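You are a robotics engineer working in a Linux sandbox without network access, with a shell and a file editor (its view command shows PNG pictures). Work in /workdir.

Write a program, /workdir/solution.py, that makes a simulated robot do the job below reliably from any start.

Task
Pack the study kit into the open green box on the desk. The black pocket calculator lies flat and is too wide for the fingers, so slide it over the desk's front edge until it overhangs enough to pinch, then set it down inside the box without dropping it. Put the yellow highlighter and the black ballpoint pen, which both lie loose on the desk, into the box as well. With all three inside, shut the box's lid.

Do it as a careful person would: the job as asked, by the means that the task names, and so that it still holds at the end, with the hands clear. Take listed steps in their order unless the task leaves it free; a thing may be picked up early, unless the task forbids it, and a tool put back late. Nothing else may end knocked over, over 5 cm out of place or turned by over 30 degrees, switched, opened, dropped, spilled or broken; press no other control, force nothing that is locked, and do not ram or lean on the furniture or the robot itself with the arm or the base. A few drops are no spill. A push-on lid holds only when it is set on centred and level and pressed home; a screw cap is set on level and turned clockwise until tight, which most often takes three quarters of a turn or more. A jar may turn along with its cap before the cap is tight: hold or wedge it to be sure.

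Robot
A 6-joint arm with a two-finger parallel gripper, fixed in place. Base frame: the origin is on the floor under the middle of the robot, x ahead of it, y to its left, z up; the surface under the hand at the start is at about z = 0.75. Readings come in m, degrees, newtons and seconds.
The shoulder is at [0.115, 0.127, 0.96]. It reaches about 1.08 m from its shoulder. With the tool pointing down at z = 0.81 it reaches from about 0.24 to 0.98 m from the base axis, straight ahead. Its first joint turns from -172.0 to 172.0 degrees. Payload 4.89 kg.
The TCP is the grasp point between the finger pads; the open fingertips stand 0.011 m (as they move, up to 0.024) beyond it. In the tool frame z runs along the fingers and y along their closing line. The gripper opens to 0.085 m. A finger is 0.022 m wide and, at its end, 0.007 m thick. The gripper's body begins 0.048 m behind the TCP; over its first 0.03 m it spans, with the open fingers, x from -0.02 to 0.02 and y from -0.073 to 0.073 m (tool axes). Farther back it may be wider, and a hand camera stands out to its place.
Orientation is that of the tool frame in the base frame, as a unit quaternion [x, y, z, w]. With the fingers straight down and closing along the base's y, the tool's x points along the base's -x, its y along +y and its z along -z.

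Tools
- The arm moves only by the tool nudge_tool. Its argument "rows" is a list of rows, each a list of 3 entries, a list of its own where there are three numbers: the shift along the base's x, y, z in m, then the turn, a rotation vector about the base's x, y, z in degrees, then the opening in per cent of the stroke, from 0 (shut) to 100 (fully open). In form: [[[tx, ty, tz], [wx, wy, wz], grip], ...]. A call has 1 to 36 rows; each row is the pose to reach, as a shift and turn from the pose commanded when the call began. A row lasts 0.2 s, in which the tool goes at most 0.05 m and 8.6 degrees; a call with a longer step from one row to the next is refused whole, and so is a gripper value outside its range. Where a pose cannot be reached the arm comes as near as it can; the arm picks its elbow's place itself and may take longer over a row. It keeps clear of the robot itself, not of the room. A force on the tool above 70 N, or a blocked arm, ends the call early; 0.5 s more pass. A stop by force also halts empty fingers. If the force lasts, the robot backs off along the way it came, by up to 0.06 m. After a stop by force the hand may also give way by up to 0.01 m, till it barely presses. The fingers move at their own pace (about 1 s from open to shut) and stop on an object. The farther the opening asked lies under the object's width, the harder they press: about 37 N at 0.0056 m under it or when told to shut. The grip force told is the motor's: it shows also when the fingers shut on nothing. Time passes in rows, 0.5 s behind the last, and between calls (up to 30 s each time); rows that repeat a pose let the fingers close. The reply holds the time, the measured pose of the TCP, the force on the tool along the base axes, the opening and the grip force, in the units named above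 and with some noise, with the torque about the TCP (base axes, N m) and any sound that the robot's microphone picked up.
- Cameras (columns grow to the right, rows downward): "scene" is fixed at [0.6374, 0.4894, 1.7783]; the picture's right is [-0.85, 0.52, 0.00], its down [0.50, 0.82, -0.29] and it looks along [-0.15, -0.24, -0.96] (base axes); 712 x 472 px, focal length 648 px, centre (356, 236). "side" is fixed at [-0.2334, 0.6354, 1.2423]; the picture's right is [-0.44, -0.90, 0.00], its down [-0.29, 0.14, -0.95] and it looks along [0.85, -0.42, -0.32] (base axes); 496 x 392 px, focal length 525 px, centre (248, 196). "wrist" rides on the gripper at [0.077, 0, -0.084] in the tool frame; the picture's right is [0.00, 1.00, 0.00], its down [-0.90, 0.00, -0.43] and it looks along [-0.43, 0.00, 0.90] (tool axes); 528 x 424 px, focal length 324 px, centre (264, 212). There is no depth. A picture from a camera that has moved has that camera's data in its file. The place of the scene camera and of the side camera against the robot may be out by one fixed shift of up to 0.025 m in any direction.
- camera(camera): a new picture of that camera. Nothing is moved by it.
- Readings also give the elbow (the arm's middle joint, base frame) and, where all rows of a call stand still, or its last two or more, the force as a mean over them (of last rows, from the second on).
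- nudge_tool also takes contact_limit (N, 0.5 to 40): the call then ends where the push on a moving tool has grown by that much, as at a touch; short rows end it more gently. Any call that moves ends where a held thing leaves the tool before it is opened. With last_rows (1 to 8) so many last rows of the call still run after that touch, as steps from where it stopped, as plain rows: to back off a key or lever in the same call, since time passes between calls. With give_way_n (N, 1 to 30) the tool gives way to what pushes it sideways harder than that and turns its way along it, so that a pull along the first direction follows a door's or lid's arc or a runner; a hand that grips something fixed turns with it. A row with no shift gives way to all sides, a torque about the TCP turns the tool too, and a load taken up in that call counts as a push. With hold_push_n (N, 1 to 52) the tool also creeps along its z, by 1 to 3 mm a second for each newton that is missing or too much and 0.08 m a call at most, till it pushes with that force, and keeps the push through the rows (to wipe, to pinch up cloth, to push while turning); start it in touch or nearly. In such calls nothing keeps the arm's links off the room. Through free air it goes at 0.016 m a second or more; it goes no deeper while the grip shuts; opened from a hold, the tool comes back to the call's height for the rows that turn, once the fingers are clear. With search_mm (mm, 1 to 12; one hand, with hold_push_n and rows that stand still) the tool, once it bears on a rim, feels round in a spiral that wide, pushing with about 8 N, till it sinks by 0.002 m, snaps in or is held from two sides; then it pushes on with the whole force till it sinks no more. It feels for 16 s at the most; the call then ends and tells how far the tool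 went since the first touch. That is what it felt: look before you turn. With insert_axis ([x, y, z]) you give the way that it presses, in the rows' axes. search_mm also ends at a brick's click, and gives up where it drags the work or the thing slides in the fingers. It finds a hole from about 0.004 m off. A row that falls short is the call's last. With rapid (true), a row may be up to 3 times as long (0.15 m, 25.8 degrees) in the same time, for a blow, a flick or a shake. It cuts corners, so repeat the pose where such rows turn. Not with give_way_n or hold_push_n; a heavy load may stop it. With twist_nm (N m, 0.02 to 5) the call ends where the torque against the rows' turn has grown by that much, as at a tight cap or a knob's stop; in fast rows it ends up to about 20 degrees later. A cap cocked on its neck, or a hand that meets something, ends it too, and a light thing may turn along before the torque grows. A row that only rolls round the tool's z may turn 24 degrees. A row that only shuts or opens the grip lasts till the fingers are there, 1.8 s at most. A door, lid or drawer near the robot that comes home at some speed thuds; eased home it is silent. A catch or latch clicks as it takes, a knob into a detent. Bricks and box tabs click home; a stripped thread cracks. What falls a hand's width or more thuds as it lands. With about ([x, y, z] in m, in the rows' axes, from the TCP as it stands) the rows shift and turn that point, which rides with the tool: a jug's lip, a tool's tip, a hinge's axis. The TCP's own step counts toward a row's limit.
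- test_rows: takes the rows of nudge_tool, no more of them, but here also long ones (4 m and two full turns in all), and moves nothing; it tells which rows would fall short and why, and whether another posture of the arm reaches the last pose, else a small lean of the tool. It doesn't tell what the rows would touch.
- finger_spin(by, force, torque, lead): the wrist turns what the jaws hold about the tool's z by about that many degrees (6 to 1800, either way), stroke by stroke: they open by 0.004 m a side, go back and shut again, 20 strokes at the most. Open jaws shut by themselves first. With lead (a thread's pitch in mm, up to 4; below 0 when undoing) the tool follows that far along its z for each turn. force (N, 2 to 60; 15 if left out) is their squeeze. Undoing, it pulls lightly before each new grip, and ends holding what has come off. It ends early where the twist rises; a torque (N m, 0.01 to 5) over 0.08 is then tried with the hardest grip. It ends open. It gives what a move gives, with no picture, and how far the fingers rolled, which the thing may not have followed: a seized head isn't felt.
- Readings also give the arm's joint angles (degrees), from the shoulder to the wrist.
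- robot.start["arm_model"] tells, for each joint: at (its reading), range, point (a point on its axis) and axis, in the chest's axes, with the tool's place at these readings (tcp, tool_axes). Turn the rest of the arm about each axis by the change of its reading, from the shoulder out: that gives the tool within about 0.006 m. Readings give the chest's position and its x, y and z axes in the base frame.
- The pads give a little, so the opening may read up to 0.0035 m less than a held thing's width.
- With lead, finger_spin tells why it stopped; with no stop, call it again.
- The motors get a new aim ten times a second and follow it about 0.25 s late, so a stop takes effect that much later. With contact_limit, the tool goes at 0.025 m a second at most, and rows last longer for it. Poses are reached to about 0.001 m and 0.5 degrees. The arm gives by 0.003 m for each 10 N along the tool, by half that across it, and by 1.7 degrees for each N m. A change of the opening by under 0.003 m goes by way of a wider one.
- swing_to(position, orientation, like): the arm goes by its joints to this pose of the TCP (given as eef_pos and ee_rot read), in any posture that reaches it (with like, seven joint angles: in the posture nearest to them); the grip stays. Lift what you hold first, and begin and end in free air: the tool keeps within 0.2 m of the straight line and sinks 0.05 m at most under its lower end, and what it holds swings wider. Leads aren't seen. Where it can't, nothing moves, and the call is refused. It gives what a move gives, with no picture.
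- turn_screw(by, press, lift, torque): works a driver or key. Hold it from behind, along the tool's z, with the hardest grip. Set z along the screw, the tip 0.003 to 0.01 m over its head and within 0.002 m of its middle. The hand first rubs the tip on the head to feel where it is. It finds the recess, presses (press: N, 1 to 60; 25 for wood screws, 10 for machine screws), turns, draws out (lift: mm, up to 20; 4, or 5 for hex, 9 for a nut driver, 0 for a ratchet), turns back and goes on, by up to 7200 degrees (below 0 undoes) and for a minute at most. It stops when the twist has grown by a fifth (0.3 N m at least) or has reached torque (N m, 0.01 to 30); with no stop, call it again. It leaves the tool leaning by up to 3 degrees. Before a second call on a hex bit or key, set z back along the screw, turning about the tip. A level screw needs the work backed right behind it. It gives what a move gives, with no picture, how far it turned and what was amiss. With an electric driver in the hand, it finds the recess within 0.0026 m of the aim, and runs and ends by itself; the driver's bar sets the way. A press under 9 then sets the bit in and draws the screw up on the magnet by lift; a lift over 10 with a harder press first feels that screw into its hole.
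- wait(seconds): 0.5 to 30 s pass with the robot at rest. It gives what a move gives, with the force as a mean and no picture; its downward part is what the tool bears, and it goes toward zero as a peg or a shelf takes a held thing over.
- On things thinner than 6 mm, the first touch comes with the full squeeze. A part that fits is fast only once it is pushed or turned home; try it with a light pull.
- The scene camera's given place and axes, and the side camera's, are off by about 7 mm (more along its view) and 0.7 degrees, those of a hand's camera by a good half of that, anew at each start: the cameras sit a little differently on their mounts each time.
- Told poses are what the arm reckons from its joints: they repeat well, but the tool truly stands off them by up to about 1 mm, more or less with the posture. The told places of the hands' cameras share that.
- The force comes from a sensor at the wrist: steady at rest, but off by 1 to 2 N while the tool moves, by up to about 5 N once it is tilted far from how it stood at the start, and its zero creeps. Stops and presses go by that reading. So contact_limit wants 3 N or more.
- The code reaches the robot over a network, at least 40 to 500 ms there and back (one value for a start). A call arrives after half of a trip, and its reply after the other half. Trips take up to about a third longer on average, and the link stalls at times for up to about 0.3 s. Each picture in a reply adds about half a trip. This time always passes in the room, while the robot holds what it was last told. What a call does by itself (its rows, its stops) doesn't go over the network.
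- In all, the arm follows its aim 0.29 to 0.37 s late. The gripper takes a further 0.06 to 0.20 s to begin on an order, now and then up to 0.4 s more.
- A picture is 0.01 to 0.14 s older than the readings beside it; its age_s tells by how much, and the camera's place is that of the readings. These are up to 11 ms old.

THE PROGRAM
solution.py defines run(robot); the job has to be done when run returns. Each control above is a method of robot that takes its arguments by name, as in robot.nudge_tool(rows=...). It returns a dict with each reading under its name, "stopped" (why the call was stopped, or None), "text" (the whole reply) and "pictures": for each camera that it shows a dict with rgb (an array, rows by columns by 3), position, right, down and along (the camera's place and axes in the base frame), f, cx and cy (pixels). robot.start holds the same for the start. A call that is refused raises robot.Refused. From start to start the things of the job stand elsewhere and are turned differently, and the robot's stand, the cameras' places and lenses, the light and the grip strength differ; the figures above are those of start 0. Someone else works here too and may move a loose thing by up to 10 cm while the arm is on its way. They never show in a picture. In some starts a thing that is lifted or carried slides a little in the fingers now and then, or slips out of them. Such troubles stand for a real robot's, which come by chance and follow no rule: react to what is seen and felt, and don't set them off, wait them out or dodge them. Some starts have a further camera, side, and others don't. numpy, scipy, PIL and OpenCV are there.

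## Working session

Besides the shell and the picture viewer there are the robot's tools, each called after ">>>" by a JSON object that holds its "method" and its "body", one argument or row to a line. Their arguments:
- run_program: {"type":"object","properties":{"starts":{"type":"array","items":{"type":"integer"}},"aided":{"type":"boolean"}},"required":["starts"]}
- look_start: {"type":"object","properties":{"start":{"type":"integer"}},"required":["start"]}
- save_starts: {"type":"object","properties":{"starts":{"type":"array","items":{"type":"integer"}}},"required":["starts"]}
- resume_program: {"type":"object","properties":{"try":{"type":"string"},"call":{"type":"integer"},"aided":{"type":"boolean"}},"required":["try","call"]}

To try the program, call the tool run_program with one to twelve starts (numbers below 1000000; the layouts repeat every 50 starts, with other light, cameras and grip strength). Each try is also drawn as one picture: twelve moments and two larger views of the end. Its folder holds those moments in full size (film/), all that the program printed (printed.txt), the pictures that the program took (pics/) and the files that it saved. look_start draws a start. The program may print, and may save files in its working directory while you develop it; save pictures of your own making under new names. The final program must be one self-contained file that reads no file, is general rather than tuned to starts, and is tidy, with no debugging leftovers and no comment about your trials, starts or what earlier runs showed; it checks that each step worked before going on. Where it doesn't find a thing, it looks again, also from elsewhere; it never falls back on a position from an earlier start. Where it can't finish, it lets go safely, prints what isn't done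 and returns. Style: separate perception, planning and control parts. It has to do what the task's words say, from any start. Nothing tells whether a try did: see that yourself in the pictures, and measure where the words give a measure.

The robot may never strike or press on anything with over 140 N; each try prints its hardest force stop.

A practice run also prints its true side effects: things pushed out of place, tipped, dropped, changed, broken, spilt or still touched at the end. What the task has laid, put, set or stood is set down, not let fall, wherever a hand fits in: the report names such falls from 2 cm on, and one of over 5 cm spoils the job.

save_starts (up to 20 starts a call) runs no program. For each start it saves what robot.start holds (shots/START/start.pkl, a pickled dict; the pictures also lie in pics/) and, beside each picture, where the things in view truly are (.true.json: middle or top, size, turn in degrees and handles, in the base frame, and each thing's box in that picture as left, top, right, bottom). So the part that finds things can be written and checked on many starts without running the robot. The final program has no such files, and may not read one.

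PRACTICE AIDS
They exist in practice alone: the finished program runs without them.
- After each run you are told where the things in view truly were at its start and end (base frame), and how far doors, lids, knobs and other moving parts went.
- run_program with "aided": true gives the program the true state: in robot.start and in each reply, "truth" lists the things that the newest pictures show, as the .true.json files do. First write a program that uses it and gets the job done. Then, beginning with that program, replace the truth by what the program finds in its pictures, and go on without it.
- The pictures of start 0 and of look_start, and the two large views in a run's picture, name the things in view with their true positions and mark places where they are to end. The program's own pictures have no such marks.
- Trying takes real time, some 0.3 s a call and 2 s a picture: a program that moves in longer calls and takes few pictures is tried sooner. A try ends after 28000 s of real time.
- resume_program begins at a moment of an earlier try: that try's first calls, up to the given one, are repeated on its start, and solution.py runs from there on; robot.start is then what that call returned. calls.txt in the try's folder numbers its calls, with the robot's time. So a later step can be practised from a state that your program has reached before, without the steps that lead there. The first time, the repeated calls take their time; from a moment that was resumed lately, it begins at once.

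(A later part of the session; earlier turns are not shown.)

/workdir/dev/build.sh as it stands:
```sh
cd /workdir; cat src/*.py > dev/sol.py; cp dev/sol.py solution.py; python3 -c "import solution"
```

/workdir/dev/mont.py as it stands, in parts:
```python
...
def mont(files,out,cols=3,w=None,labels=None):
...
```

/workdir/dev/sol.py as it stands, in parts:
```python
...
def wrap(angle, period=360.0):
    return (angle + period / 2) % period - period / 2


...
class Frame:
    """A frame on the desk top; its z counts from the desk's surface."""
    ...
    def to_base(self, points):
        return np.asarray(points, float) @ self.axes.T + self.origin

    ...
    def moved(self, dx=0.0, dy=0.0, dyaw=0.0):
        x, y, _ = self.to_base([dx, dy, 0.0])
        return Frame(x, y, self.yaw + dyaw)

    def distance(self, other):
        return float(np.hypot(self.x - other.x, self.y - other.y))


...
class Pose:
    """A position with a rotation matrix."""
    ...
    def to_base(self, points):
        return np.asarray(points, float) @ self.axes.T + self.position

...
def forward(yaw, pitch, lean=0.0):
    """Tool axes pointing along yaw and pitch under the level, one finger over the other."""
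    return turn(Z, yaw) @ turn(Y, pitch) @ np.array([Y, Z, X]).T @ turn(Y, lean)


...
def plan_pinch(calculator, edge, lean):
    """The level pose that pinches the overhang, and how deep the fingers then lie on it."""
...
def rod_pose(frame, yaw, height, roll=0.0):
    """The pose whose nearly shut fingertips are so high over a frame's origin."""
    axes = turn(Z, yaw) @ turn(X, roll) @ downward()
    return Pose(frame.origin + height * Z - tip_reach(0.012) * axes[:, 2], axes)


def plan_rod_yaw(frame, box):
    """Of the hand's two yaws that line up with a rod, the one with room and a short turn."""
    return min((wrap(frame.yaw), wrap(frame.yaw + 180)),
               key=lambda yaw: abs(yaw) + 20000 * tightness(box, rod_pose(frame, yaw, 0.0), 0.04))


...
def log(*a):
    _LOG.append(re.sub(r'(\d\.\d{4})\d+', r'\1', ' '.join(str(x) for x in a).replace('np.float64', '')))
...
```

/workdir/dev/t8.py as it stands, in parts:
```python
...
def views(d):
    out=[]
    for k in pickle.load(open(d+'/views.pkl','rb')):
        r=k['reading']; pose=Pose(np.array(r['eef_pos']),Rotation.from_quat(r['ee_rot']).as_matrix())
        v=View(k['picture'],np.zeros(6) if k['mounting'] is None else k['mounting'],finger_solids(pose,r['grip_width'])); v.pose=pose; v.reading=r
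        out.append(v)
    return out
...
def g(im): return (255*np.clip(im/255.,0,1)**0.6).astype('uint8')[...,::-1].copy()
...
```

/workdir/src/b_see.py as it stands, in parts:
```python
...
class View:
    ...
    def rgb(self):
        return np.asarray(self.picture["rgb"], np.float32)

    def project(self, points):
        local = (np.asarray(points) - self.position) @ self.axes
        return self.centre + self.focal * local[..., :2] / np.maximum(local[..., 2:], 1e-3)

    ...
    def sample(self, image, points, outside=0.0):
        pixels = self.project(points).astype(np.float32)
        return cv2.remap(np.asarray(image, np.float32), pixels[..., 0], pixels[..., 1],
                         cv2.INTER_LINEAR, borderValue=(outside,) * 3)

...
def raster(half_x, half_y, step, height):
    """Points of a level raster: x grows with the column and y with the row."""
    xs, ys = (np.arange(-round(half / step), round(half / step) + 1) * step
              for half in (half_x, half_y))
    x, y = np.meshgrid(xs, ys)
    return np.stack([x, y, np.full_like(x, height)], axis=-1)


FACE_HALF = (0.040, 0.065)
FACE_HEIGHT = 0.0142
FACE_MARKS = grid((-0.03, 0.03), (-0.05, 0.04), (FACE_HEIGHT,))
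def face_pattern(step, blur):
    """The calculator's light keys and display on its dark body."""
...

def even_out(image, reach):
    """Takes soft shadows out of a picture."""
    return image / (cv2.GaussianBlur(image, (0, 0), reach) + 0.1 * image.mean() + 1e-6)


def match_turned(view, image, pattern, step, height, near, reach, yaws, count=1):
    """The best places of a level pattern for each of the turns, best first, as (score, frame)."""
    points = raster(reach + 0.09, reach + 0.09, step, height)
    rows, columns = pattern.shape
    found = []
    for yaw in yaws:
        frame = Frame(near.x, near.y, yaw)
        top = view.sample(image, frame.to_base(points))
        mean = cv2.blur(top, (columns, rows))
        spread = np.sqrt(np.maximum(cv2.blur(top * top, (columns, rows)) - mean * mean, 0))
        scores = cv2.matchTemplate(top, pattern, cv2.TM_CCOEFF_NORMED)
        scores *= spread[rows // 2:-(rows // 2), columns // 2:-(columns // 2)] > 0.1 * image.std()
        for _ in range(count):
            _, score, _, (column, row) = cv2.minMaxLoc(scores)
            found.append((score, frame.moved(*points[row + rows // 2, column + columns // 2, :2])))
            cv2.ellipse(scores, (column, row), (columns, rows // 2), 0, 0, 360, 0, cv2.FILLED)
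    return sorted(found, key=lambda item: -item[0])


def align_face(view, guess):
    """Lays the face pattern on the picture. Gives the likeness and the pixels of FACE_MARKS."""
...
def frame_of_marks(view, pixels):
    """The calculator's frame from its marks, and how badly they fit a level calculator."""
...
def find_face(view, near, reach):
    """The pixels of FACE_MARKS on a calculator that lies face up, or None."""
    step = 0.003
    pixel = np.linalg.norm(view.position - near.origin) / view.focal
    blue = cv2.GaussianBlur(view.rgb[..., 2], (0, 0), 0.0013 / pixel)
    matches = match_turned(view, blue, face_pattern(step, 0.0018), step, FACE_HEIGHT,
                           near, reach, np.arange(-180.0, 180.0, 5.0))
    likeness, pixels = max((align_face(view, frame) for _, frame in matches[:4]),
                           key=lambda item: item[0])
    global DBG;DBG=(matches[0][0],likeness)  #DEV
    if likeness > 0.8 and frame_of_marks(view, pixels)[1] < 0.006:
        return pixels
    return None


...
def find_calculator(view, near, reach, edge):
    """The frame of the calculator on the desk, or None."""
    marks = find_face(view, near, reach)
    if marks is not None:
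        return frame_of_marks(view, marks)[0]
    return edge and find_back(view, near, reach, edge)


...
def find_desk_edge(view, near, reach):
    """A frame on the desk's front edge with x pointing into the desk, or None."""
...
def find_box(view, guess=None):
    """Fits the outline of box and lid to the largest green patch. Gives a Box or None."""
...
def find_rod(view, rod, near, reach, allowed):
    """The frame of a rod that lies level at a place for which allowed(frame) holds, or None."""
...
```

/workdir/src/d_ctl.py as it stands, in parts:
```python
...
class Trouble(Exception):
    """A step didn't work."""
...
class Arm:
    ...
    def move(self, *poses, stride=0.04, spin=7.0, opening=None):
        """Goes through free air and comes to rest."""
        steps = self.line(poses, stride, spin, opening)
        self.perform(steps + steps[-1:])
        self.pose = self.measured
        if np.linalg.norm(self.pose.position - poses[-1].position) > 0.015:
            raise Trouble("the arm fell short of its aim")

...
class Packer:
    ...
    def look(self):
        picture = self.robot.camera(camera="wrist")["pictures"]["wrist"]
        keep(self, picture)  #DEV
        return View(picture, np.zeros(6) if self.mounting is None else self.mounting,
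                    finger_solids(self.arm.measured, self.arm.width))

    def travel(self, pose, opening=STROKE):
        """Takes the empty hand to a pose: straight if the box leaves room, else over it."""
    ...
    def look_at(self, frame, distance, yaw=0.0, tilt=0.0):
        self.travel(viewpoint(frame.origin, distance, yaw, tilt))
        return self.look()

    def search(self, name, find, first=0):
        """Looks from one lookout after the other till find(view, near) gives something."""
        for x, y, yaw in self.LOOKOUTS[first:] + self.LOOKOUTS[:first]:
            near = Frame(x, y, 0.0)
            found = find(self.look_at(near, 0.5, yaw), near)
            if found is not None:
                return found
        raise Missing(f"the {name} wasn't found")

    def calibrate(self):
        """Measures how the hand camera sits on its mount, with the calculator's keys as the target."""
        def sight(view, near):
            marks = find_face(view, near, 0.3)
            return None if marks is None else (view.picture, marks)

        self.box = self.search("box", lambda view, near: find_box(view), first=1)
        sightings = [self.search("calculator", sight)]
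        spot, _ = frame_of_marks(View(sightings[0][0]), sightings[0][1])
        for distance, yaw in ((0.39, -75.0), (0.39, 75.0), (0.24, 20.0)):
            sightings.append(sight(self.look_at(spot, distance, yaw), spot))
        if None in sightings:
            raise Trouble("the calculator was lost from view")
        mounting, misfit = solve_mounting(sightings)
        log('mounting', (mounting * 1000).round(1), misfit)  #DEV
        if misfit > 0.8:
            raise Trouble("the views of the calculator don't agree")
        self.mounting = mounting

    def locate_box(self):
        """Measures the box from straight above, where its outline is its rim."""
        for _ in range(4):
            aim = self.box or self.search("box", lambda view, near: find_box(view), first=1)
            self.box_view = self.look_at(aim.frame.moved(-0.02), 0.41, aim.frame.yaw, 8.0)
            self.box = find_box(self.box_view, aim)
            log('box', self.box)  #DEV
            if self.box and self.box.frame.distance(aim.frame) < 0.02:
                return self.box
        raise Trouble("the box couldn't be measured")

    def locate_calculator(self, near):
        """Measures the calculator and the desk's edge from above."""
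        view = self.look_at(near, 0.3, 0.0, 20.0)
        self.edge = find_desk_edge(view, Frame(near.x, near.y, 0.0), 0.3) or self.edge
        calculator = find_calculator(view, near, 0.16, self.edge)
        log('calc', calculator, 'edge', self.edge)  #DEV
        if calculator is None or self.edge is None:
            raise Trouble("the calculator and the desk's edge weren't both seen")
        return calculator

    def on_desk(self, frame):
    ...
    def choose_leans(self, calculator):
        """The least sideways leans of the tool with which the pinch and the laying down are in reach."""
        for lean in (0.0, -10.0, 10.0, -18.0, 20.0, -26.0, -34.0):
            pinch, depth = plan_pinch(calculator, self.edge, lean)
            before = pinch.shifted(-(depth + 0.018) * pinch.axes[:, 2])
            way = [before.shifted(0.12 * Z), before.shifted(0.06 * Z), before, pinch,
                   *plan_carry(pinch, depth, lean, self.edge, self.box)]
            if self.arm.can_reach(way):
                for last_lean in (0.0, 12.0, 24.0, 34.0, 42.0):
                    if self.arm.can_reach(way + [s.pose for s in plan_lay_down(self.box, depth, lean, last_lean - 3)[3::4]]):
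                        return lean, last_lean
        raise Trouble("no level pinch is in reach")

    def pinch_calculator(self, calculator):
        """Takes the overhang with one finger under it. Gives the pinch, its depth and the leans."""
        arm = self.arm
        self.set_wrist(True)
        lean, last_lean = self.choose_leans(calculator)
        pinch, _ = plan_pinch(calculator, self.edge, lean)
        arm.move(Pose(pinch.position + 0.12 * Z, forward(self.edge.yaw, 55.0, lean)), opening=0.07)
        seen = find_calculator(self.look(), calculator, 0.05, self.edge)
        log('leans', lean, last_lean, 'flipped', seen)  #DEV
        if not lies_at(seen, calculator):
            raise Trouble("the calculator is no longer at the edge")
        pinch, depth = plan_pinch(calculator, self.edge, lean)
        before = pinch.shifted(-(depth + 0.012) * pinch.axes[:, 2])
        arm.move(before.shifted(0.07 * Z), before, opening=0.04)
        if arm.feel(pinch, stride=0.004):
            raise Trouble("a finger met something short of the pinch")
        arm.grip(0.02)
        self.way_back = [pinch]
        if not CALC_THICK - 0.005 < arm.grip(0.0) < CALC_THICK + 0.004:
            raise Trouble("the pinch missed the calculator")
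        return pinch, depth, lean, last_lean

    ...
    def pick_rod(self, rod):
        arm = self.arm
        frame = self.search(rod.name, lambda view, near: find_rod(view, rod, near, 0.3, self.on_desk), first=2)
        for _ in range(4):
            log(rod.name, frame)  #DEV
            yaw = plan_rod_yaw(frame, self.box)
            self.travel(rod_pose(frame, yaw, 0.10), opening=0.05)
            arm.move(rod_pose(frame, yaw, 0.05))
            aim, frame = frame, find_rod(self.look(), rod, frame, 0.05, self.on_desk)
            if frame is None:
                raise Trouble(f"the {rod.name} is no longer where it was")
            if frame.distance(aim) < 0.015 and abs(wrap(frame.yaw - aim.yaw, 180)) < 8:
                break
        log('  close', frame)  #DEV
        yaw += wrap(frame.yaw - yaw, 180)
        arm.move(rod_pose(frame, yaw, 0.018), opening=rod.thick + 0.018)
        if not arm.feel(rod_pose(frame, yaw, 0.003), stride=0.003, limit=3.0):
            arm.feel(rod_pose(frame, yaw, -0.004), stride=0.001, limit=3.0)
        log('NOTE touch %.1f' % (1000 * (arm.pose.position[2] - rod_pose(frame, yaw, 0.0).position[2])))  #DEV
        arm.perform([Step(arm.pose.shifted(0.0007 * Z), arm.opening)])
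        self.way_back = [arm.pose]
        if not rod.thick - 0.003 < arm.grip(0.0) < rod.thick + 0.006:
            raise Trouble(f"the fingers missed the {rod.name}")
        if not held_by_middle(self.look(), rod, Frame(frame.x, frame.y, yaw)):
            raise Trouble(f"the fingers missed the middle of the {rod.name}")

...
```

```bash
cd /workdir && sed -n 18,70p runs/014_start51/log.txt | cut -c1-200; cat dev/t8.py; cat dev/mont.py; ls runs/014_start51/pics | head -30
```

```text
rods [Frame(x=(0.6492), y=(0.0515), yaw=(-0.8305)), Frame(x=(0.6550), y=(-0.0977), yaw=(-0.2305))]
    t 36.5 11 [0.6554, 0.1868, 0.9434] F [-0.1, -0.1, 0.4] w 0.085 0.1 q [4, 31, 0, 76, 88, 89, 4] 
  pic 7
calc Frame(x=(0.5857), y=(0.1871), yaw=-75.9018) edge Frame(x=(0.4801), y=(0.1815), yaw=(-0.3523))
    t 41.8 17 [0.5875, 0.1817, 0.8737] F [0.1, 0.2, -0.1] w 0.085 0.1 q [5, 19, 0, 110, 129, 90, 80] 
    t 43.9 7 [0.5876, 0.1816, 0.795] F [-0.2, -0.1, -0.4] w 0.085 0.1 q [5, 27, 0, 114, 141, 90, 81] 
    t 46.7 10 [0.5873, 0.1816, 0.7672] F [0.4, 0.0, -0.1] w 0.085 0.0 q [5, 30, 0, 114, 144, 90, 81] 
  pic 8
  close Frame(x=(0.5672), y=(0.1052), yaw=-72.5734)
NOTE press -6.0 84.0/3.3 [0.39 0.99]
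    t 49.9 9 [0.5866, 0.1814, 0.8935] F [0.3, 0.4, -0.9] w 0.085 0.0 q [5, 17, 0, 109, 126, 90, 81] 
    t 53.3 13 [0.656, 0.187, 0.9438] F [-0.2, 0.0, 0.1] w 0.085 0.1 q [4, 32, 0, 76, 87, 88, 4] 
  pic 9
calc Frame(x=(0.5664), y=(0.1080), yaw=-74.5463) edge Frame(x=(0.4798), y=(0.1788), yaw=(-0.4113))
    t 58.2 16 [0.5678, 0.1017, 0.8726] F [0.7, 0.8, -0.4] w 0.085 0.0 q [-4, 14, 0, 117, 131, 90, 71] 
    t 60.4 7 [0.5681, 0.1027, 0.7954] F [-0.2, 0.2, 0.4] w 0.085 0.1 q [-4, 23, 0, 120, 143, 90, 71] 
    t 63.1 10 [0.5689, 0.1026, 0.7731] F [-0.7, -0.1, 0.2] w 0.085 0.3 q [-4, 26, 0, 121, 147, 90, 71] stopped in row 10: TOUCH
  pic 10
  close Frame(x=(0.5642), y=(0.1048), yaw=(-77.2619))
NOTE press -0.1 3.8/-2.7 [0.72 0.   0.05]
    t 65.7 5 [0.5687, 0.1026, 0.7729] F [-2.1, -0.3, 9.7] w 0.0854 0.3 q [-4, 26, 0, 121, 147, 90, 71] 
    t 67.7 6 [0.5416, 0.1309, 0.7728] F [1.2, -1.7, 6.8] w 0.0854 1.1 q [0, 24, 0, 124, 148, 90, 74] 
    t 72.3 19 [0.5448, 0.1375, 0.7726] F [-0.1, 0.7, 7.8] w 0.0854 1.1 q [0, 25, 0, 123, 148, 90, 1] 
    t 74.1 5 [0.5443, 0.1377, 0.7897] F [0.3, -0.3, -0.6] w 0.085 0.2 q [0, 22, 0, 123, 145, 90, 1] 
    t 76.5 8 [0.5447, 0.1378, 0.879] F [-0.4, -0.3, -1.0] w 0.085 0.1 q [0, 12, 0, 119, 131, 90, 1] 
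    t 78.9 8 [0.6097, 0.1382, 0.9441] F [-1.3, -0.7, 0.2] w 0.085 0.1 q [0, 24, 0, 87, 91, 90, 0] 
  pic 11
calc Frame(x=(0.5381), y=(0.1382), yaw=-0.9366) edge Frame(x=(0.4803), y=(0.1381), yaw=(-0.2385))
    t 82.3 8 [0.5436, 0.1384, 0.8729] F [0.4, 0.2, -0.2] w 0.085 0.0 q [0, 12, 0, 119, 131, 90, 1] 
    t 84.5 7 [0.5441, 0.1377, 0.7955] F [0.0, 0.5, 0.0] w 0.085 0.1 q [0, 22, 0, 123, 144, 90, 1] 
    t 87.2 10 [0.5442, 0.1379, 0.7729] F [-0.3, 0.6, 0.8] w 0.085 0.2 q [0, 24, 0, 123, 148, 90, 1] stopped in row 10: TOUCH
  pic 12
  close Frame(x=(0.5388), y=(0.1384), yaw=-0.3251)
NOTE press -0.3 0.7/0.6 [0.6  0.96]
    t 89.5 5 [0.5442, 0.1379, 0.7728] F [-1.9, 0.4, 8.2] w 0.0854 0.5 q [0, 24, 0, 123, 148, 90, 1] 
    t 90.5 1 [0.5462, 0.1378, 0.7729] F [-3.1, -1.2, 10.4] w 0.0854 0.7 q [0, 25, 0, 123, 147, 90, 1] 
    t 93.9 13 [0.501, 0.2228, 0.7727] F [1.8, -2.3, 9.6] w 0.0854 1.5 q [11, 24, 0, 125, 148, 90, 12] 
    t 95.7 5 [0.4993, 0.2237, 0.7885] F [0.0, 0.1, -0.6] w 0.085 0.0 q [11, 22, 0, 124, 146, 90, 12] 
    t 98.1 8 [0.499, 0.2238, 0.8783] F [-0.2, -0.2, -0.5] w 0.085 0.1 q [11, 11, 0, 120, 131, 90, 12] 
    t 100.5 8 [0.5635, 0.2234, 0.9437] F [-0.5, -0.3, -0.3] w 0.085 0.1 q [8, 22, 0, 91, 93, 87, 8] 
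  pic 13
calc Frame(x=(0.4933), y=(0.2238), yaw=-0.8071) edge Frame(x=(0.4803), y=(0.1381), yaw=(-0.2385))
    t 105.8 19 [0.4794, 0.1497, 1.1201] F [0.6, 0.9, -1.0] w 0.085 0.0 q [2, -9, 0, 102, 93, 90, 92] 
    t 110.5 0 [0.4803, 0.15, 1.1196] F [1.8, 0.3, -1.2] w 0.085 0.1 q [5, -20, 0, 120, -11, -94, -88] 
  test every row is in reach
  test would fall short: row 14, 15, 16, 17 (row 14: joint 4 at its end (1 is at the shoulder); short by 0.007 m and 2.0 degrees; another posture of the arm 
  test every row is in reach
    t 114.1 12 [0.4517, 0.225, 0.8771] F [0.8, 0.4, -0.7] w 0.0706 0.1 q [18, 12, 0, 117, -18, -100, -75] 
  pic 14
leans 0.0 12.0 flipped Frame(x=(0.4941), y=(0.2230), yaw=-0.4851)
    t 118.2 13 [0.4143, 0.2237, 0.7575] F [3.2, 0.8, -0.7] w 0.0406 0.0 q [32, 50, 0, 146, 106, -123, -90] 
    t 120.9 10 [0.4521, 0.2252, 0.7566] F [2.4, 0.8, -1.2] w 0.0406 0.1 q [27, 49, 0, 143, 102, -118, -90] 
    t 122.7 3 [0.4521, 0.2251, 0.7566] F [1.9, 1.0, -1.4] w 0.0203 0.1 q [27, 49, 0, 143, 102, -118, -90] 
import sys,pickle,re,glob; sys.path.insert(0,'/workdir/dev')
import sol; from sol import *
from mont import mont
def views(d):
    out=[]
    for k in pickle.load(open(d+'/views.pkl','rb')):
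        r=k['reading']; pose=Pose(np.array(r['eef_pos']),Rotation.from_quat(r['ee_rot']).as_matrix())
        v=View(k['picture'],np.zeros(6) if k['mounting'] is None else k['mounting'],finger_solids(pose,r['grip_width'])); v.pose=pose; v.reading=r
        out.append(v)
    return out
def boxviews(d):
    V=views(d); L=open(d+'/log.txt').read().split('\n'); out=[]
    for a,b in zip(L,L[1:]):
        if b.startswith('box Box'):
            n=[float(x) for x in re.findall(r'\((-?[\d.e-]+)\)',b)]
            out.append((V[int(a.split()[1])],Box(Frame(*n[:3]),n[3])))
    return out
def g(im): return (255*np.clip(im/255.,0,1)**0.6).astype('uint8')[...,::-1].copy()
if __name__=='__main__':
    ims=[]
    for s in (14,17,19,7):
        B=boxviews(f'/workdir/runs/009_start{s}')
        pts=raster(0.072,0.097,0.0005,0.017)
        a,b=[v.sample(v.rgb,bx.frame.to_base(pts)) for v,bx in B[2:4]]
        ch=(cv2.GaussianBlur(b[...,1],(0,0),2)+4)/(cv2.GaussianBlur(a[...,1],(0,0),2)+4)
        ims+=[g(a),g(b),np.dstack([np.clip(ch*160,0,255).astype('uint8')]*3)]
    mont(ims,'/workdir/dev/m1.png',6)
import sys,cv2,numpy as np
def mont(files,out,cols=3,w=None,labels=None):
    ims=[cv2.imread(f) if isinstance(f,str) else f for f in files]
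    if w: ims=[cv2.resize(i,(w,int(w*ims[0].shape[0]/ims[0].shape[1])),interpolation=cv2.INTER_AREA) for i in ims]
    H=max(i.shape[0] for i in ims);W=max(i.shape[1] for i in ims)
    rows=(len(ims)+cols-1)//cols
    M=np.zeros((rows*H,cols*W,3),np.uint8)
    for k,i in enumerate(ims):
        M[k//cols*H:k//cols*H+i.shape[0],k%cols*W:k%cols*W+i.shape[1]]=i
        if labels: cv2.putText(M,str(labels[k]),(k%cols*W+3,k//cols*H+16),0,0.55,(0,255,255),1)
    cv2.imwrite(out,M)
if __name__=='__main__':
    mont(sys.argv[4:],sys.argv[1],int(sys.argv[2]),int(sys.argv[3]) or None,[f[-34:] for f in sys.argv[4:]])
000_scene.json
000_scene.png
000_side.json
000_side.png
000_wrist.json
000_wrist.png
002_wrist.json
002_wrist.png
005_wrist.json
005_wrist.png
008_wrist.json
008_wrist.png
011_wrist.json
011_wrist.png
013_wrist.json
013_wrist.png
016_wrist.json
016_wrist.png
018_wrist.json
018_wrist.png
021_wrist.json
021_wrist.png
026_wrist.json
026_wrist.png
031_wrist.json
031_wrist.png
036_wrist.json
036_wrist.png
046_wrist.json
046_wrist.png
```

```bash
cd /workdir/dev && cat > t12.py <<'EOF'
from t8 import *
V=views('/workdir/runs/014_start51')
ims=[]
for i in (8,9,10,12):
    im=g(V[i].rgb); im[V[i].unseen]//=2; ims.append(im)
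mont(ims,'m1.png',2)
v=V[10]; near=Frame(0.5664,0.1080,-74.5)
step = 0.003
pixel = np.linalg.norm(v.position - near.origin) / v.focal
blue = cv2.GaussianBlur(v.rgb[..., 2], (0, 0), 0.0013 / pixel)
matches = match_turned(v, blue, face_pattern(step, 0.0018), step, FACE_HEIGHT, near, 0.05, np.arange(-180.0, 180.0, 5.0))
for s,f in matches[:6]:
    l,p=align_face(v,f); print(s,f,l,p is not None and frame_of_marks(v,p))
for i in (8,9):
    m=find_face(V[i],near,0.1); print(i,frame_of_marks(V[i],m))
EOF
python3 t12.py
```

```text
0.40810880064964294 Frame(x=np.float64(0.636362761617539), y=np.float64(0.10189983714582874), yaw=np.float64(-165.0)) 0.536765592511713 (Frame(x=np.float64(0.712079738035992), y=np.float64(0.013729115613251956), yaw=171.30942038555114), 0.2824304436108631)
0.3984983265399933 Frame(x=np.float64(0.6345229788968105), y=np.float64(0.10173424017179765), yaw=np.float64(-170.0)) 0.5340718585591004 (Frame(x=np.float64(0.7032740112405239), y=np.float64(0.02791903037913207), yaw=170.8396991921324), 0.23659597206394567)
0.3965996205806732 Frame(x=np.float64(0.5318077489488742), y=np.float64(0.05682015858547549), yaw=np.float64(85.0)) 0.0 False
0.3913798928260803 Frame(x=np.float64(0.5334), y=np.float64(0.057), yaw=np.float64(90.0)) 0.0 False
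0.37433987855911255 Frame(x=np.float64(0.5299122445416554), y=np.float64(0.05655445887531127), yaw=np.float64(80.0)) 0.0 False
0.37327566742897034 Frame(x=np.float64(0.5344589992923418), y=np.float64(0.06003363184695575), yaw=np.float64(95.0)) 0.37037472108206304 (Frame(x=np.float64(0.5231615169470527), y=np.float64(0.0803971180314465), yaw=73.75407046941112), 0.01107836070620339)
8 (Frame(x=np.float64(0.5674191346631342), y=np.float64(0.10543694887402244), yaw=-72.62514423379324), 0.0027387943763660634)
9 (Frame(x=np.float64(0.5664251552237731), y=np.float64(0.10800009262205185), yaw=-74.55107060683329), 0.0008745470417700591)
```

View /workdir/dev/m1.png

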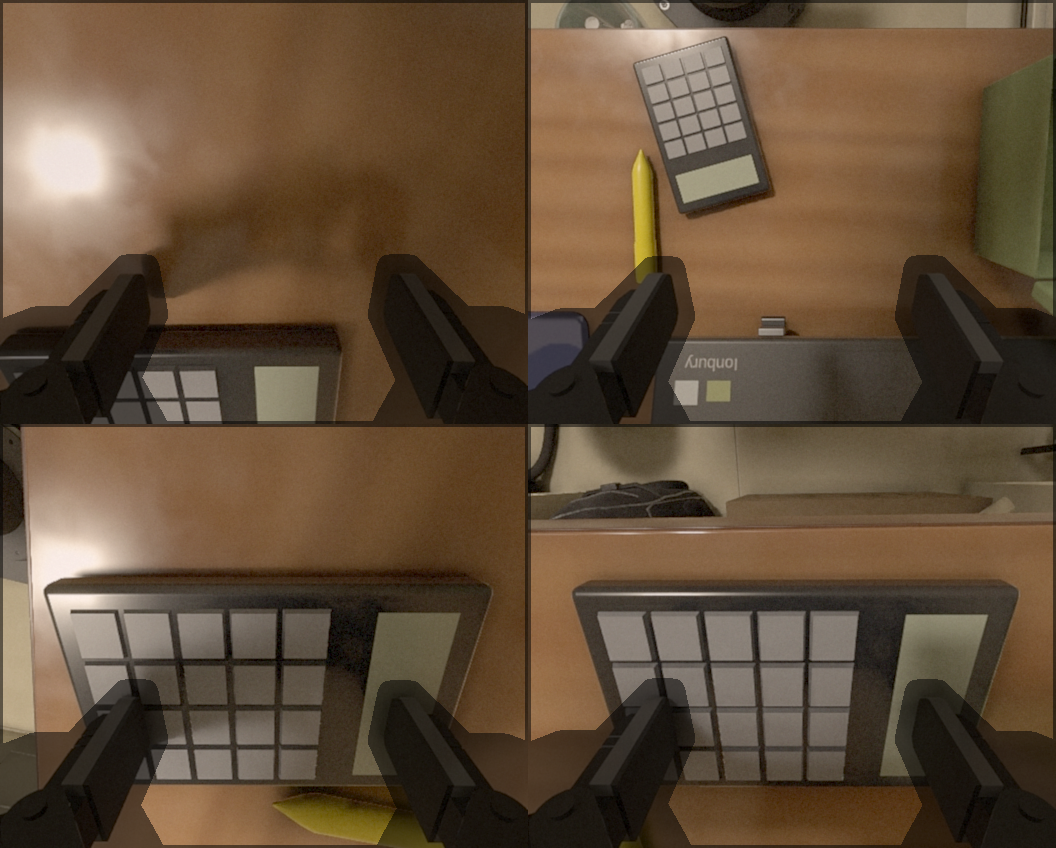

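```bash
cd /workdir && cp -r src dev/src_v2 && python3 - <<'EOF'
p='src/b_see.py'
s=open(p).read()
a=s.index('def even_out(');b=s.index('def match_turned(')
s=s[:a]+s[b:]
s=s.replace('''    likeness, pixels = max((align_face(view, frame) for _, frame in matches[:4]),
                           key=lambda item: item[0])
    global DBG;DBG=(matches[0][0],likeness)  #DEV
    if likeness > 0.8 and frame_of_marks(view, pixels)[1] < 0.006:
        return pixels
    return None
''','''    fits = [align_face(view, guess) for guess in [frame for _, frame in matches[:4]] + [near]]
    global DBG;DBG=(matches[0][0],max(f[0] for f in fits))  #DEV
    fits = [(likeness, pixels) for likeness, pixels in fits
            if likeness > 0.8 and frame_of_marks(view, pixels)[1] < 0.006]
    return max(fits, key=lambda item: item[0])[1] if fits else None
''')
open(p,'w').write(s)

p='src/d_ctl.py'
s=open(p).read()
s=s.replace('''    def search(self, name, find, first=0):''','''    def look_closely(self, poses, opening, find):
        """Goes straight to one pose after the other till find(view) gives something."""
        for pose in poses:
            self.arm.move(pose, opening=opening)
            found = find(self.look())
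            if found is not None:
                return found
        return None

    def search(self, name, find, first=0):''')
s=s.replace('''        for distance, yaw in ((0.39, -75.0), (0.39, 75.0), (0.24, 20.0)):
            sightings.append(sight(self.look_at(spot, distance, yaw), spot))
        if None in sightings:
            raise Trouble("the calculator was lost from view")
''','''        for distance, yaw in ((0.39, -75.0), (0.39, 75.0), (0.24, 20.0), (0.3, 50.0), (0.3, -50.0)):
            sighting = sight(self.look_at(spot, distance, yaw), spot)
            if sighting is not None:
                sightings.append(sighting)
            if len(sightings) == 4:
                break
        else:
            raise Trouble("the calculator was lost from view")
''')
s=s.replace('''        for _ in range(4):
            aim = self.box or self.search("box", lambda view, near: find_box(view), first=1)
            self.box_view = self.look_at(aim.frame.moved(-0.02), 0.41, aim.frame.yaw, 8.0)
''','''        for aside in (0.0, 0.0, -0.04, 0.03):
            aim = self.box or self.search("box", lambda view, near: find_box(view), first=1)
            self.box_view = self.look_at(aim.frame.moved(-0.02, aside), 0.41, aim.frame.yaw, 8.0)
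''')
s=s.replace('''        view = self.look_at(near, 0.3, 0.0, 20.0)
        self.edge = find_desk_edge(view, Frame(near.x, near.y, 0.0), 0.3) or self.edge
        calculator = find_calculator(view, near, 0.16, self.edge)
        log('calc', calculator, 'edge', self.edge)  #DEV
        if calculator is None or self.edge is None:
            raise Trouble("the calculator and the desk's edge weren't both seen")
        return calculator
''','''        for yaw, tilt in ((0.0, 20.0), (45.0, 0.0), (-45.0, 0.0)):
            view = self.look_at(near, 0.3, yaw, tilt)
            self.edge = find_desk_edge(view, Frame(near.x, near.y, 0.0), 0.3) or self.edge
            calculator = find_calculator(view, near, 0.16, self.edge)
            log('calc', calculator, 'edge', self.edge)  #DEV
            if calculator and self.edge:
                return calculator
        raise Trouble("the calculator and the desk's edge weren't both seen")
''')
s=s.replace('''        pinch, _ = plan_pinch(calculator, self.edge, lean)
        arm.move(Pose(pinch.position + 0.12 * Z, forward(self.edge.yaw, 55.0, lean)), opening=0.07)
        seen = find_calculator(self.look(), calculator, 0.05, self.edge)
''','''        pinch, depth = plan_pinch(calculator, self.edge, lean)
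        poses = [Pose(pinch.position + height * Z, forward(self.edge.yaw, 55.0, lean)) for height in (0.12, 0.09)]
        seen = self.look_closely(poses, 0.07, lambda view: find_calculator(view, calculator, 0.05, self.edge))
''')
s=s.replace('''            raise Trouble("the calculator is no longer at the edge")
        pinch, depth = plan_pinch(calculator, self.edge, lean)
''','''            raise Trouble("the calculator is no longer at the edge")
''')
s=s.replace('''            yaw = plan_rod_yaw(frame, self.box)
            self.travel(rod_pose(frame, yaw, 0.10), opening=0.05)
            arm.move(rod_pose(frame, yaw, 0.05))
            aim, frame = frame, find_rod(self.look(), rod, frame, 0.05, self.on_desk)
''','''            aim, yaw = frame, plan_rod_yaw(frame, self.box)
            self.travel(rod_pose(aim, yaw, 0.10), opening=0.05)
            frame = self.look_closely([rod_pose(aim, yaw, height) for height in (0.05, 0.11)], 0.05,
                                      lambda view: find_rod(view, rod, aim, 0.05, self.on_desk))
''')
open(p,'w').write(s)
EOF
sh dev/build.sh; cd dev; cat > t13.py <<'EOF'
from t8 import *
import time
ims=[]
for d in sorted(glob.glob('/workdir/runs/01[34]_*')):
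    V=views(d); L=open(d+'/log.txt').read().split('\n'); out=[]
    for a,b in zip(L,L[1:]):
        if b.startswith('calc Frame'):
            n=[float(x) for x in re.findall(r'=\(?(-?[\d.e-]+)\)?',b)]; near=Frame(*n[:3]); edge=Frame(*n[3:6])
        if b.startswith('highlighter'): break
        if a.startswith('  pic') and (b.startswith('  close') or b.startswith('leans')):
            v=V[int(a.split()[1])]; m=find_face(v,near,0.05)
            f=m is not None and frame_of_marks(v,m)
            out.append('%s %.2f/%.2f %s'%(b[2],*sol.DBG, f and '%.1f/%.1f/%.1f'%(1000*f[0].distance(near),wrap(f[0].yaw-near.yaw,180),1000*f[1])))
            if b.startswith('leans'): ims.append(g(v.rgb))
    print(d[-12:],' | '.join(out))
mont(ims[:12],'m1.png',4,330)
EOF
python3 t13.py
```

```text
/013_start27 c 0.68/0.96 0.6/-0.3/0.9 | c 0.66/0.96 1.0/-0.3/0.8 | a 0.87/0.98 1.0/-0.0/0.3
/013_start30 c 0.67/0.96 0.8/-0.4/1.0 | c 0.65/0.96 0.9/-0.2/0.9 | a 0.87/0.98 0.9/-0.2/0.5
/013_start33 c 0.61/0.97 0.5/-0.4/0.7 | a 0.87/0.98 0.7/-0.1/0.7
/013_start36 c 0.59/0.96 0.4/-0.1/0.9 | c 0.60/0.97 0.1/-0.2/1.1 | a 0.85/0.98 1.5/0.0/0.8
/013_start37 c 0.64/0.95 0.4/-0.3/1.1 | c 0.65/0.96 0.2/-0.3/0.9 | a 0.87/0.98 0.5/-0.1/0.5
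/013_start39 c 0.56/0.96 55.7/0.2/0.6 | c 0.63/0.95 1.6/-0.5/1.1 | c 0.61/0.96 1.2/-0.3/1.1 | a 0.84/0.98 0.8/-0.1/0.4
014_start103 c 0.62/0.96 0.8/0.4/0.9 | a 0.86/0.98 1.1/0.3/0.3
014_start157 c 0.63/0.98 71.3/3.1/0.8 | c 0.64/0.97 0.9/-0.5/1.1 | c 0.61/0.96 0.5/-0.3/0.8 | a 0.84/0.98 0.2/-0.1/0.4
014_start208 c 0.58/0.94 0.2/-0.6/1.3 | c 0.64/0.96 0.9/-0.3/0.8 | a 0.90/0.98 0.5/-0.1/0.5
014_start262 c 0.64/0.97 1.2/0.1/1.1 | c 0.59/0.96 1.1/0.5/1.0 | a 0.86/0.98 0.6/0.3/0.5
014_start316 c 0.64/0.97 0.9/-0.7/1.2 | c 0.63/0.97 0.5/-0.4/0.8 | a 0.87/0.98 0.3/-0.1/0.5
014_start371 c 0.64/0.96 0.8/0.6/0.8 | a 0.89/0.98 0.3/0.4/0.4
014_start424 c 0.68/0.97 0.7/-0.6/1.2 | c 0.65/0.96 1.1/-0.2/0.9 | a 0.88/0.98 0.9/-0.1/0.4
014_start478 c 0.62/0.96 1.4/-0.4/1.1 | c 0.60/0.97 1.1/-0.4/1.0 | a 0.82/0.98 1.4/-0.2/0.5
/014_start51 c 0.39/0.99 83.6/3.4/2.6 | c 0.41/0.54 False | c 0.60/0.96 0.8/0.6/1.1 | a 0.85/0.98 1.1/0.3/0.6
014_start533 c 0.58/0.96 0.3/-0.3/0.8 | a 0.85/0.98 1.4/-0.0/0.7
014_start585 c 0.60/0.94 0.8/-0.4/1.1 | c 0.61/0.96 1.4/-0.3/1.0 | a 0.92/0.97 0.7/-0.3/0.5
014_start639 c 0.64/0.96 1.5/-0.2/1.1 | c 0.62/0.97 1.3/-0.2/1.0 | a 0.88/0.98 0.7/-0.2/0.4
```

View /workdir/dev/m1.png

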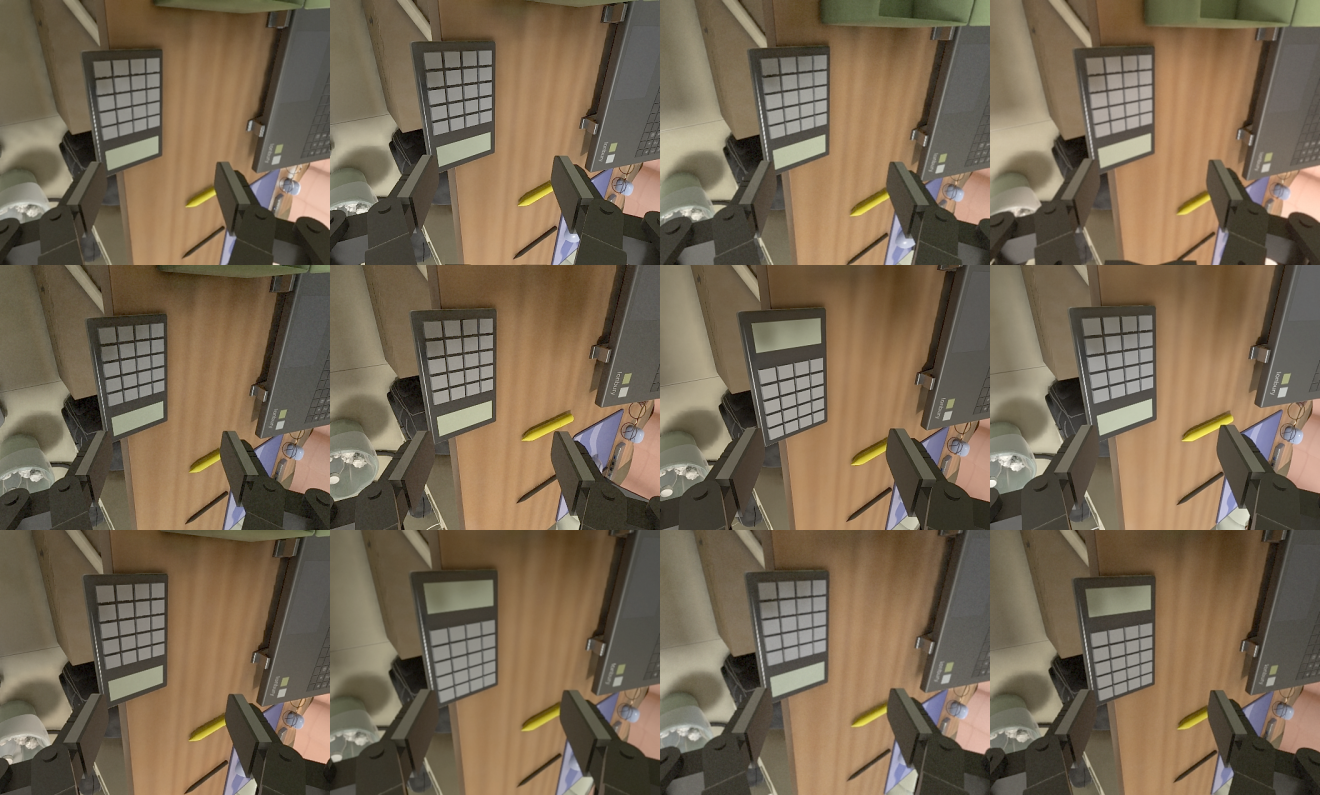

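```bash
cd /workdir/dev; cat > t14.py <<'EOF'
from t8 import *
def align2(view, guess, sig=12):
    step, margin = 0.001, 0.016
    pixel = np.linalg.norm(view.position - guess.origin) / view.focal
    points = raster(FACE_HALF[0] + margin, FACE_HALF[1] + margin, step, FACE_HEIGHT)
    top = view.sample(cv2.GaussianBlur(view.rgb[..., 2], (0, 0), 0.6), guess.to_base(points))
    seen = (view.sample(view.unseen, guess.to_base(points), 1.0) == 0).astype(np.uint8)
    if sig=='clip':
        inner=(abs(points[...,:2])<FACE_HALF).all(-1)&(seen>0)
        if inner.sum()<100: return 0,None
        top=np.minimum(top,np.percentile(top[inner],80))
    elif sig: top = top*cv2.GaussianBlur(seen.astype('f4'),(0,0),sig)/(cv2.GaussianBlur(top*seen,(0,0),sig)+0.02*top.mean()+1e-6)
    warp = np.array([[1, 0, margin / step], [0, 1, margin / step]], np.float32)
    until = (cv2.TERM_CRITERIA_COUNT | cv2.TERM_CRITERIA_EPS, 60, 1e-5)
    try:
        _, warp = cv2.findTransformECC(face_pattern(step, 0.002), cv2.GaussianBlur(top, (0, 0), 1.7),
                                       warp, cv2.MOTION_EUCLIDEAN, until, seen, 1)
        pattern = face_pattern(step, max(pixel, 0.0007))
        warp = np.vstack([warp, [0, 0, 1]]).astype(np.float32)
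        for _ in range(2):
            laid = cv2.warpPerspective(pattern, warp, top.shape[::-1]) * seen
            light = (cv2.GaussianBlur(top * laid, (0, 0), 7) + 1e-3 * top.max()) \
                / (cv2.GaussianBlur(laid * laid, (0, 0), 7) + 1e-3)
            likeness, warp = cv2.findTransformECC(pattern, top / (light + 1e-3), warp,
                                                  cv2.MOTION_HOMOGRAPHY, until, seen, 1)
    except cv2.error:
        return 0.0, None
    cells = cv2.perspectiveTransform((FACE_MARKS[None, :, :2] + FACE_HALF) / step, warp)[0]
    marks = points[0, 0] + np.c_[cells * step, np.zeros(len(cells))]
    return likeness, view.project(guess.to_base(marks))
for d in sorted(glob.glob('/workdir/runs/01[4]_*')):
    V=views(d); L=open(d+'/log.txt').read().split('\n'); 
    for a,b in zip(L,L[1:]):
        if b.startswith('calc Frame'):
            n=[float(x) for x in re.findall(r'=\(?(-?[\d.e-]+)\)?',b)]; near=Frame(*n[:3]); edge=Frame(*n[3:6])
        if b.startswith('highlighter'): break
        if a.startswith('  pic') and (b.startswith('  close') or b.startswith('calc F')):
            v=V[int(a.split()[1])]; out=[]
            for sig in (0,12,20,'clip'):
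                l,m=align2(v,near.moved(0.002,0.002,2),sig)
                f=m is not None and frame_of_marks(v,m)
                out.append('%.2f %s'%(l, f and '%.1f/%.1f/%.1f'%(1000*f[0].distance(near),wrap(f[0].yaw-near.yaw,180),1000*f[1])))
            print(d[-8:],b[2],' | '.join(out))
EOF
python3 t14.py
```

```text
start103 l 0.98 0.1/0.0/0.3 | 0.97 0.2/-0.0/0.4 | 0.98 0.1/-0.0/0.4 | 0.98 0.1/-0.0/0.4
start103 c 0.96 0.8/0.4/0.8 | 0.95 0.9/0.4/0.9 | 0.95 0.9/0.4/0.9 | 0.95 0.8/0.3/0.9
start103 l 0.98 0.0/0.0/0.3 | 0.97 0.1/-0.0/0.4 | 0.98 0.1/0.0/0.4 | 0.98 0.0/-0.0/0.4
start157 l 0.98 0.1/0.0/0.4 | 0.97 0.2/0.1/0.4 | 0.98 0.2/0.0/0.4 | 0.97 0.2/0.1/0.5
start157 c 0.00 False | 0.00 False | 0.00 False | 0.00 False
start157 l 0.96 0.1/-0.0/0.3 | 0.95 0.2/0.0/0.4 | 0.96 0.1/0.0/0.4 | 0.95 0.0/0.0/0.3
start157 c 0.97 0.9/-0.5/1.0 | 0.96 0.9/-0.5/1.2 | 0.96 0.9/-0.5/1.1 | 0.96 0.8/-0.5/1.1
start157 l 0.98 0.1/-0.0/0.2 | 0.97 0.2/0.0/0.4 | 0.97 0.2/0.0/0.3 | 0.97 0.1/-0.0/0.3
start157 c 0.96 0.6/-0.2/0.8 | 0.96 0.7/-0.2/1.0 | 0.96 0.6/-0.2/0.9 | 0.96 0.6/-0.3/0.8
start157 l 0.98 0.1/-0.0/0.2 | 0.96 0.1/-0.0/0.4 | 0.97 0.1/-0.0/0.3 | 0.97 0.1/-0.0/0.2
start208 l 0.98 0.1/-0.0/0.2 | 0.97 0.1/0.0/0.4 | 0.98 0.1/0.0/0.3 | 0.98 0.1/0.0/0.2
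start208 c 0.94 0.2/-0.6/1.2 | 0.92 0.2/-0.6/1.4 | 0.93 0.2/-0.6/1.3 | 0.94 0.1/-0.5/1.2
start208 l 0.98 0.1/-0.0/0.2 | 0.97 0.1/0.0/0.4 | 0.98 0.1/0.0/0.3 | 0.98 0.1/-0.0/0.2
start208 c 0.96 0.9/-0.2/0.7 | 0.95 1.0/-0.2/0.9 | 0.95 0.9/-0.2/0.8 | 0.95 0.9/-0.2/0.7
start208 l 0.98 0.1/0.0/0.2 | 0.96 0.1/0.0/0.4 | 0.97 0.1/0.0/0.3 | 0.98 0.0/0.0/0.2
start262 l 0.97 0.0/0.0/0.5 | 0.96 0.2/-0.0/0.5 | 0.96 0.2/-0.0/0.5 | 0.96 0.0/-0.0/0.4
start262 c 0.97 1.2/0.1/1.1 | 0.96 1.2/0.1/1.3 | 0.97 1.2/0.1/1.2 | 0.96 1.1/0.0/1.1
start262 l 0.98 0.1/0.0/0.3 | 0.98 0.2/-0.0/0.5 | 0.98 0.2/-0.0/0.4 | 0.97 0.1/-0.0/0.5
start262 c 0.96 1.1/0.5/1.0 | 0.95 1.2/0.5/1.1 | 0.96 1.1/0.5/1.0 | 0.95 1.0/0.4/1.0
start262 l 0.99 0.1/-0.0/0.5 | 0.98 0.2/-0.1/0.7 | 0.99 0.2/-0.1/0.6 | 0.98 0.0/-0.1/0.7
start316 l 0.98 0.1/0.0/0.5 | 0.97 0.2/0.1/0.6 | 0.98 0.2/0.0/0.5 | 0.98 0.1/0.0/0.5
start316 c 0.97 0.9/-0.7/1.1 | 0.96 1.0/-0.6/1.3 | 0.97 1.0/-0.7/1.2 | 0.97 0.9/-0.7/1.2
start316 l 0.98 0.1/-0.0/0.2 | 0.98 0.2/0.0/0.5 | 0.98 0.1/0.0/0.4 | 0.98 0.0/-0.0/0.2
start316 c 0.97 0.5/-0.4/0.8 | 0.96 0.6/-0.4/1.0 | 0.97 0.5/-0.4/0.9 | 0.96 0.5/-0.4/0.8
start316 l 0.98 0.1/-0.0/0.2 | 0.98 0.1/-0.0/0.4 | 0.98 0.1/-0.0/0.3 | 0.98 0.0/-0.0/0.2
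start371 l 0.99 0.1/-0.0/0.2 | 0.98 0.2/-0.0/0.4 | 0.99 0.2/-0.0/0.3 | 0.99 0.1/-0.0/0.3
start371 c 0.96 0.8/0.6/0.7 | 0.95 0.8/0.6/0.9 | 0.96 0.8/0.6/0.8 | 0.96 0.8/0.6/0.8
start371 l 0.99 0.1/-0.0/0.2 | 0.98 0.2/-0.0/0.4 | 0.99 0.2/-0.0/0.3 | 0.99 0.1/-0.0/0.3
start424 l 0.98 0.1/0.0/0.5 | 0.97 0.3/0.1/0.7 | 0.98 0.2/0.0/0.6 | 0.98 0.1/0.0/0.5
start424 c 0.97 0.7/-0.6/1.2 | 0.96 0.8/-0.5/1.3 | 0.97 0.8/-0.5/1.2 | 0.97 0.7/-0.6/1.2
start424 l 0.99 0.1/-0.0/0.2 | 0.98 0.1/0.0/0.5 | 0.98 0.1/0.0/0.4 | 0.98 0.0/-0.0/0.2
start424 c 0.96 1.1/-0.2/0.9 | 0.96 1.2/-0.2/1.1 | 0.96 1.1/-0.2/1.0 | 0.96 1.1/-0.2/0.9
start424 l 0.99 0.1/-0.0/0.2 | 0.97 0.1/-0.0/0.4 | 0.98 0.1/-0.0/0.3 | 0.98 0.1/-0.0/0.2
start478 l 0.98 0.0/0.0/0.5 | 0.97 0.2/0.1/0.5 | 0.98 0.1/0.0/0.4 | 0.97 0.1/0.1/0.5
start478 c 0.96 1.4/-0.5/1.1 | 0.95 1.4/-0.4/1.2 | 0.96 1.4/-0.5/1.1 | 0.96 1.4/-0.5/1.1
start478 l 0.98 0.1/-0.0/0.1 | 0.98 0.2/-0.0/0.3 | 0.98 0.2/-0.0/0.2 | 0.97 0.0/-0.0/0.2
start478 c 0.97 1.1/-0.4/1.0 | 0.96 1.2/-0.4/1.1 | 0.97 1.2/-0.4/1.1 | 0.96 1.1/-0.4/1.0
start478 l 0.98 0.1/-0.0/0.1 | 0.97 0.2/-0.0/0.3 | 0.98 0.1/-0.0/0.2 | 0.98 0.1/-0.0/0.2
_start51 l 0.99 0.1/-0.0/0.3 | 0.98 0.2/0.0/0.4 | 0.98 0.2/0.0/0.4 | 0.98 0.1/0.0/0.4
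_start51 c 0.00 False | 0.00 False | 0.00 False | 0.00 False
_start51 l 0.91 0.0/-0.0/0.9 | 0.92 0.1/-0.0/1.0 | 0.92 0.1/-0.0/1.0 | 0.91 0.0/0.0/0.9
_start51 c 0.00 False | 0.88 1.2/0.7/1.1 | 0.88 1.2/0.8/1.1 | 0.87 1.1/0.4/1.0
_start51 l 0.98 0.1/-0.0/0.3 | 0.98 0.1/-0.0/0.5 | 0.98 0.1/-0.0/0.4 | 0.98 0.0/-0.0/0.4
_start51 c 0.96 0.8/0.6/1.1 | 0.95 0.9/0.6/1.2 | 0.95 0.8/0.6/1.2 | 0.95 0.7/0.6/1.1
_start51 l 0.99 0.0/-0.0/0.3 | 0.98 0.1/-0.0/0.5 | 0.99 0.1/-0.0/0.4 | 0.99 0.0/-0.0/0.4
start533 l 0.98 0.1/0.0/0.2 | 0.97 0.1/0.0/0.3 | 0.98 0.1/0.0/0.2 | 0.98 0.0/-0.0/0.2
start533 c 0.96 0.3/-0.3/0.8 | 0.96 0.4/-0.2/0.8 | 0.96 0.3/-0.2/0.8 | 0.96 0.2/-0.3/0.8
start533 l 0.98 0.1/-0.0/0.2 | 0.98 0.2/-0.0/0.3 | 0.98 0.1/-0.0/0.2 | 0.98 0.1/-0.0/0.2
start585 l 0.97 0.0/-0.0/0.5 | 0.96 0.2/0.0/0.6 | 0.97 0.1/0.0/0.5 | 0.97 0.0/-0.0/0.4
start585 c 0.94 0.8/-0.4/1.0 | 0.93 0.8/-0.4/1.2 | 0.94 0.8/-0.4/1.1 | 0.94 0.7/-0.3/1.1
start585 l 0.98 0.1/-0.0/0.2 | 0.97 0.2/0.0/0.4 | 0.98 0.1/0.0/0.3 | 0.98 0.1/-0.0/0.2
start585 c 0.96 1.4/-0.2/1.0 | 0.95 1.5/-0.2/1.2 | 0.96 1.4/-0.2/1.1 | 0.95 1.4/-0.2/1.0
start585 l 0.98 0.1/0.0/0.1 | 0.97 0.1/0.0/0.3 | 0.98 0.1/-0.0/0.2 | 0.98 0.1/0.0/0.1
start639 l 0.97 0.1/0.0/0.5 | 0.96 0.2/0.1/0.5 | 0.97 0.2/0.0/0.5 | 0.97 0.1/0.0/0.5
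start639 c 0.96 1.5/-0.3/1.1 | 0.95 1.5/-0.3/1.3 | 0.95 1.5/-0.3/1.1 | 0.96 1.4/-0.3/1.1
start639 l 0.98 0.1/-0.0/0.3 | 0.97 0.2/0.0/0.5 | 0.98 0.2/0.0/0.4 | 0.97 0.1/-0.0/0.3
start639 c 0.97 1.3/-0.3/1.0 | 0.97 1.4/-0.2/1.2 | 0.97 1.3/-0.3/1.1 | 0.97 1.3/-0.3/1.0
start639 l 0.98 0.0/-0.0/0.3 | 0.96 0.1/-0.0/0.4 | 0.97 0.1/-0.0/0.3 | 0.97 0.0/-0.0/0.3
```

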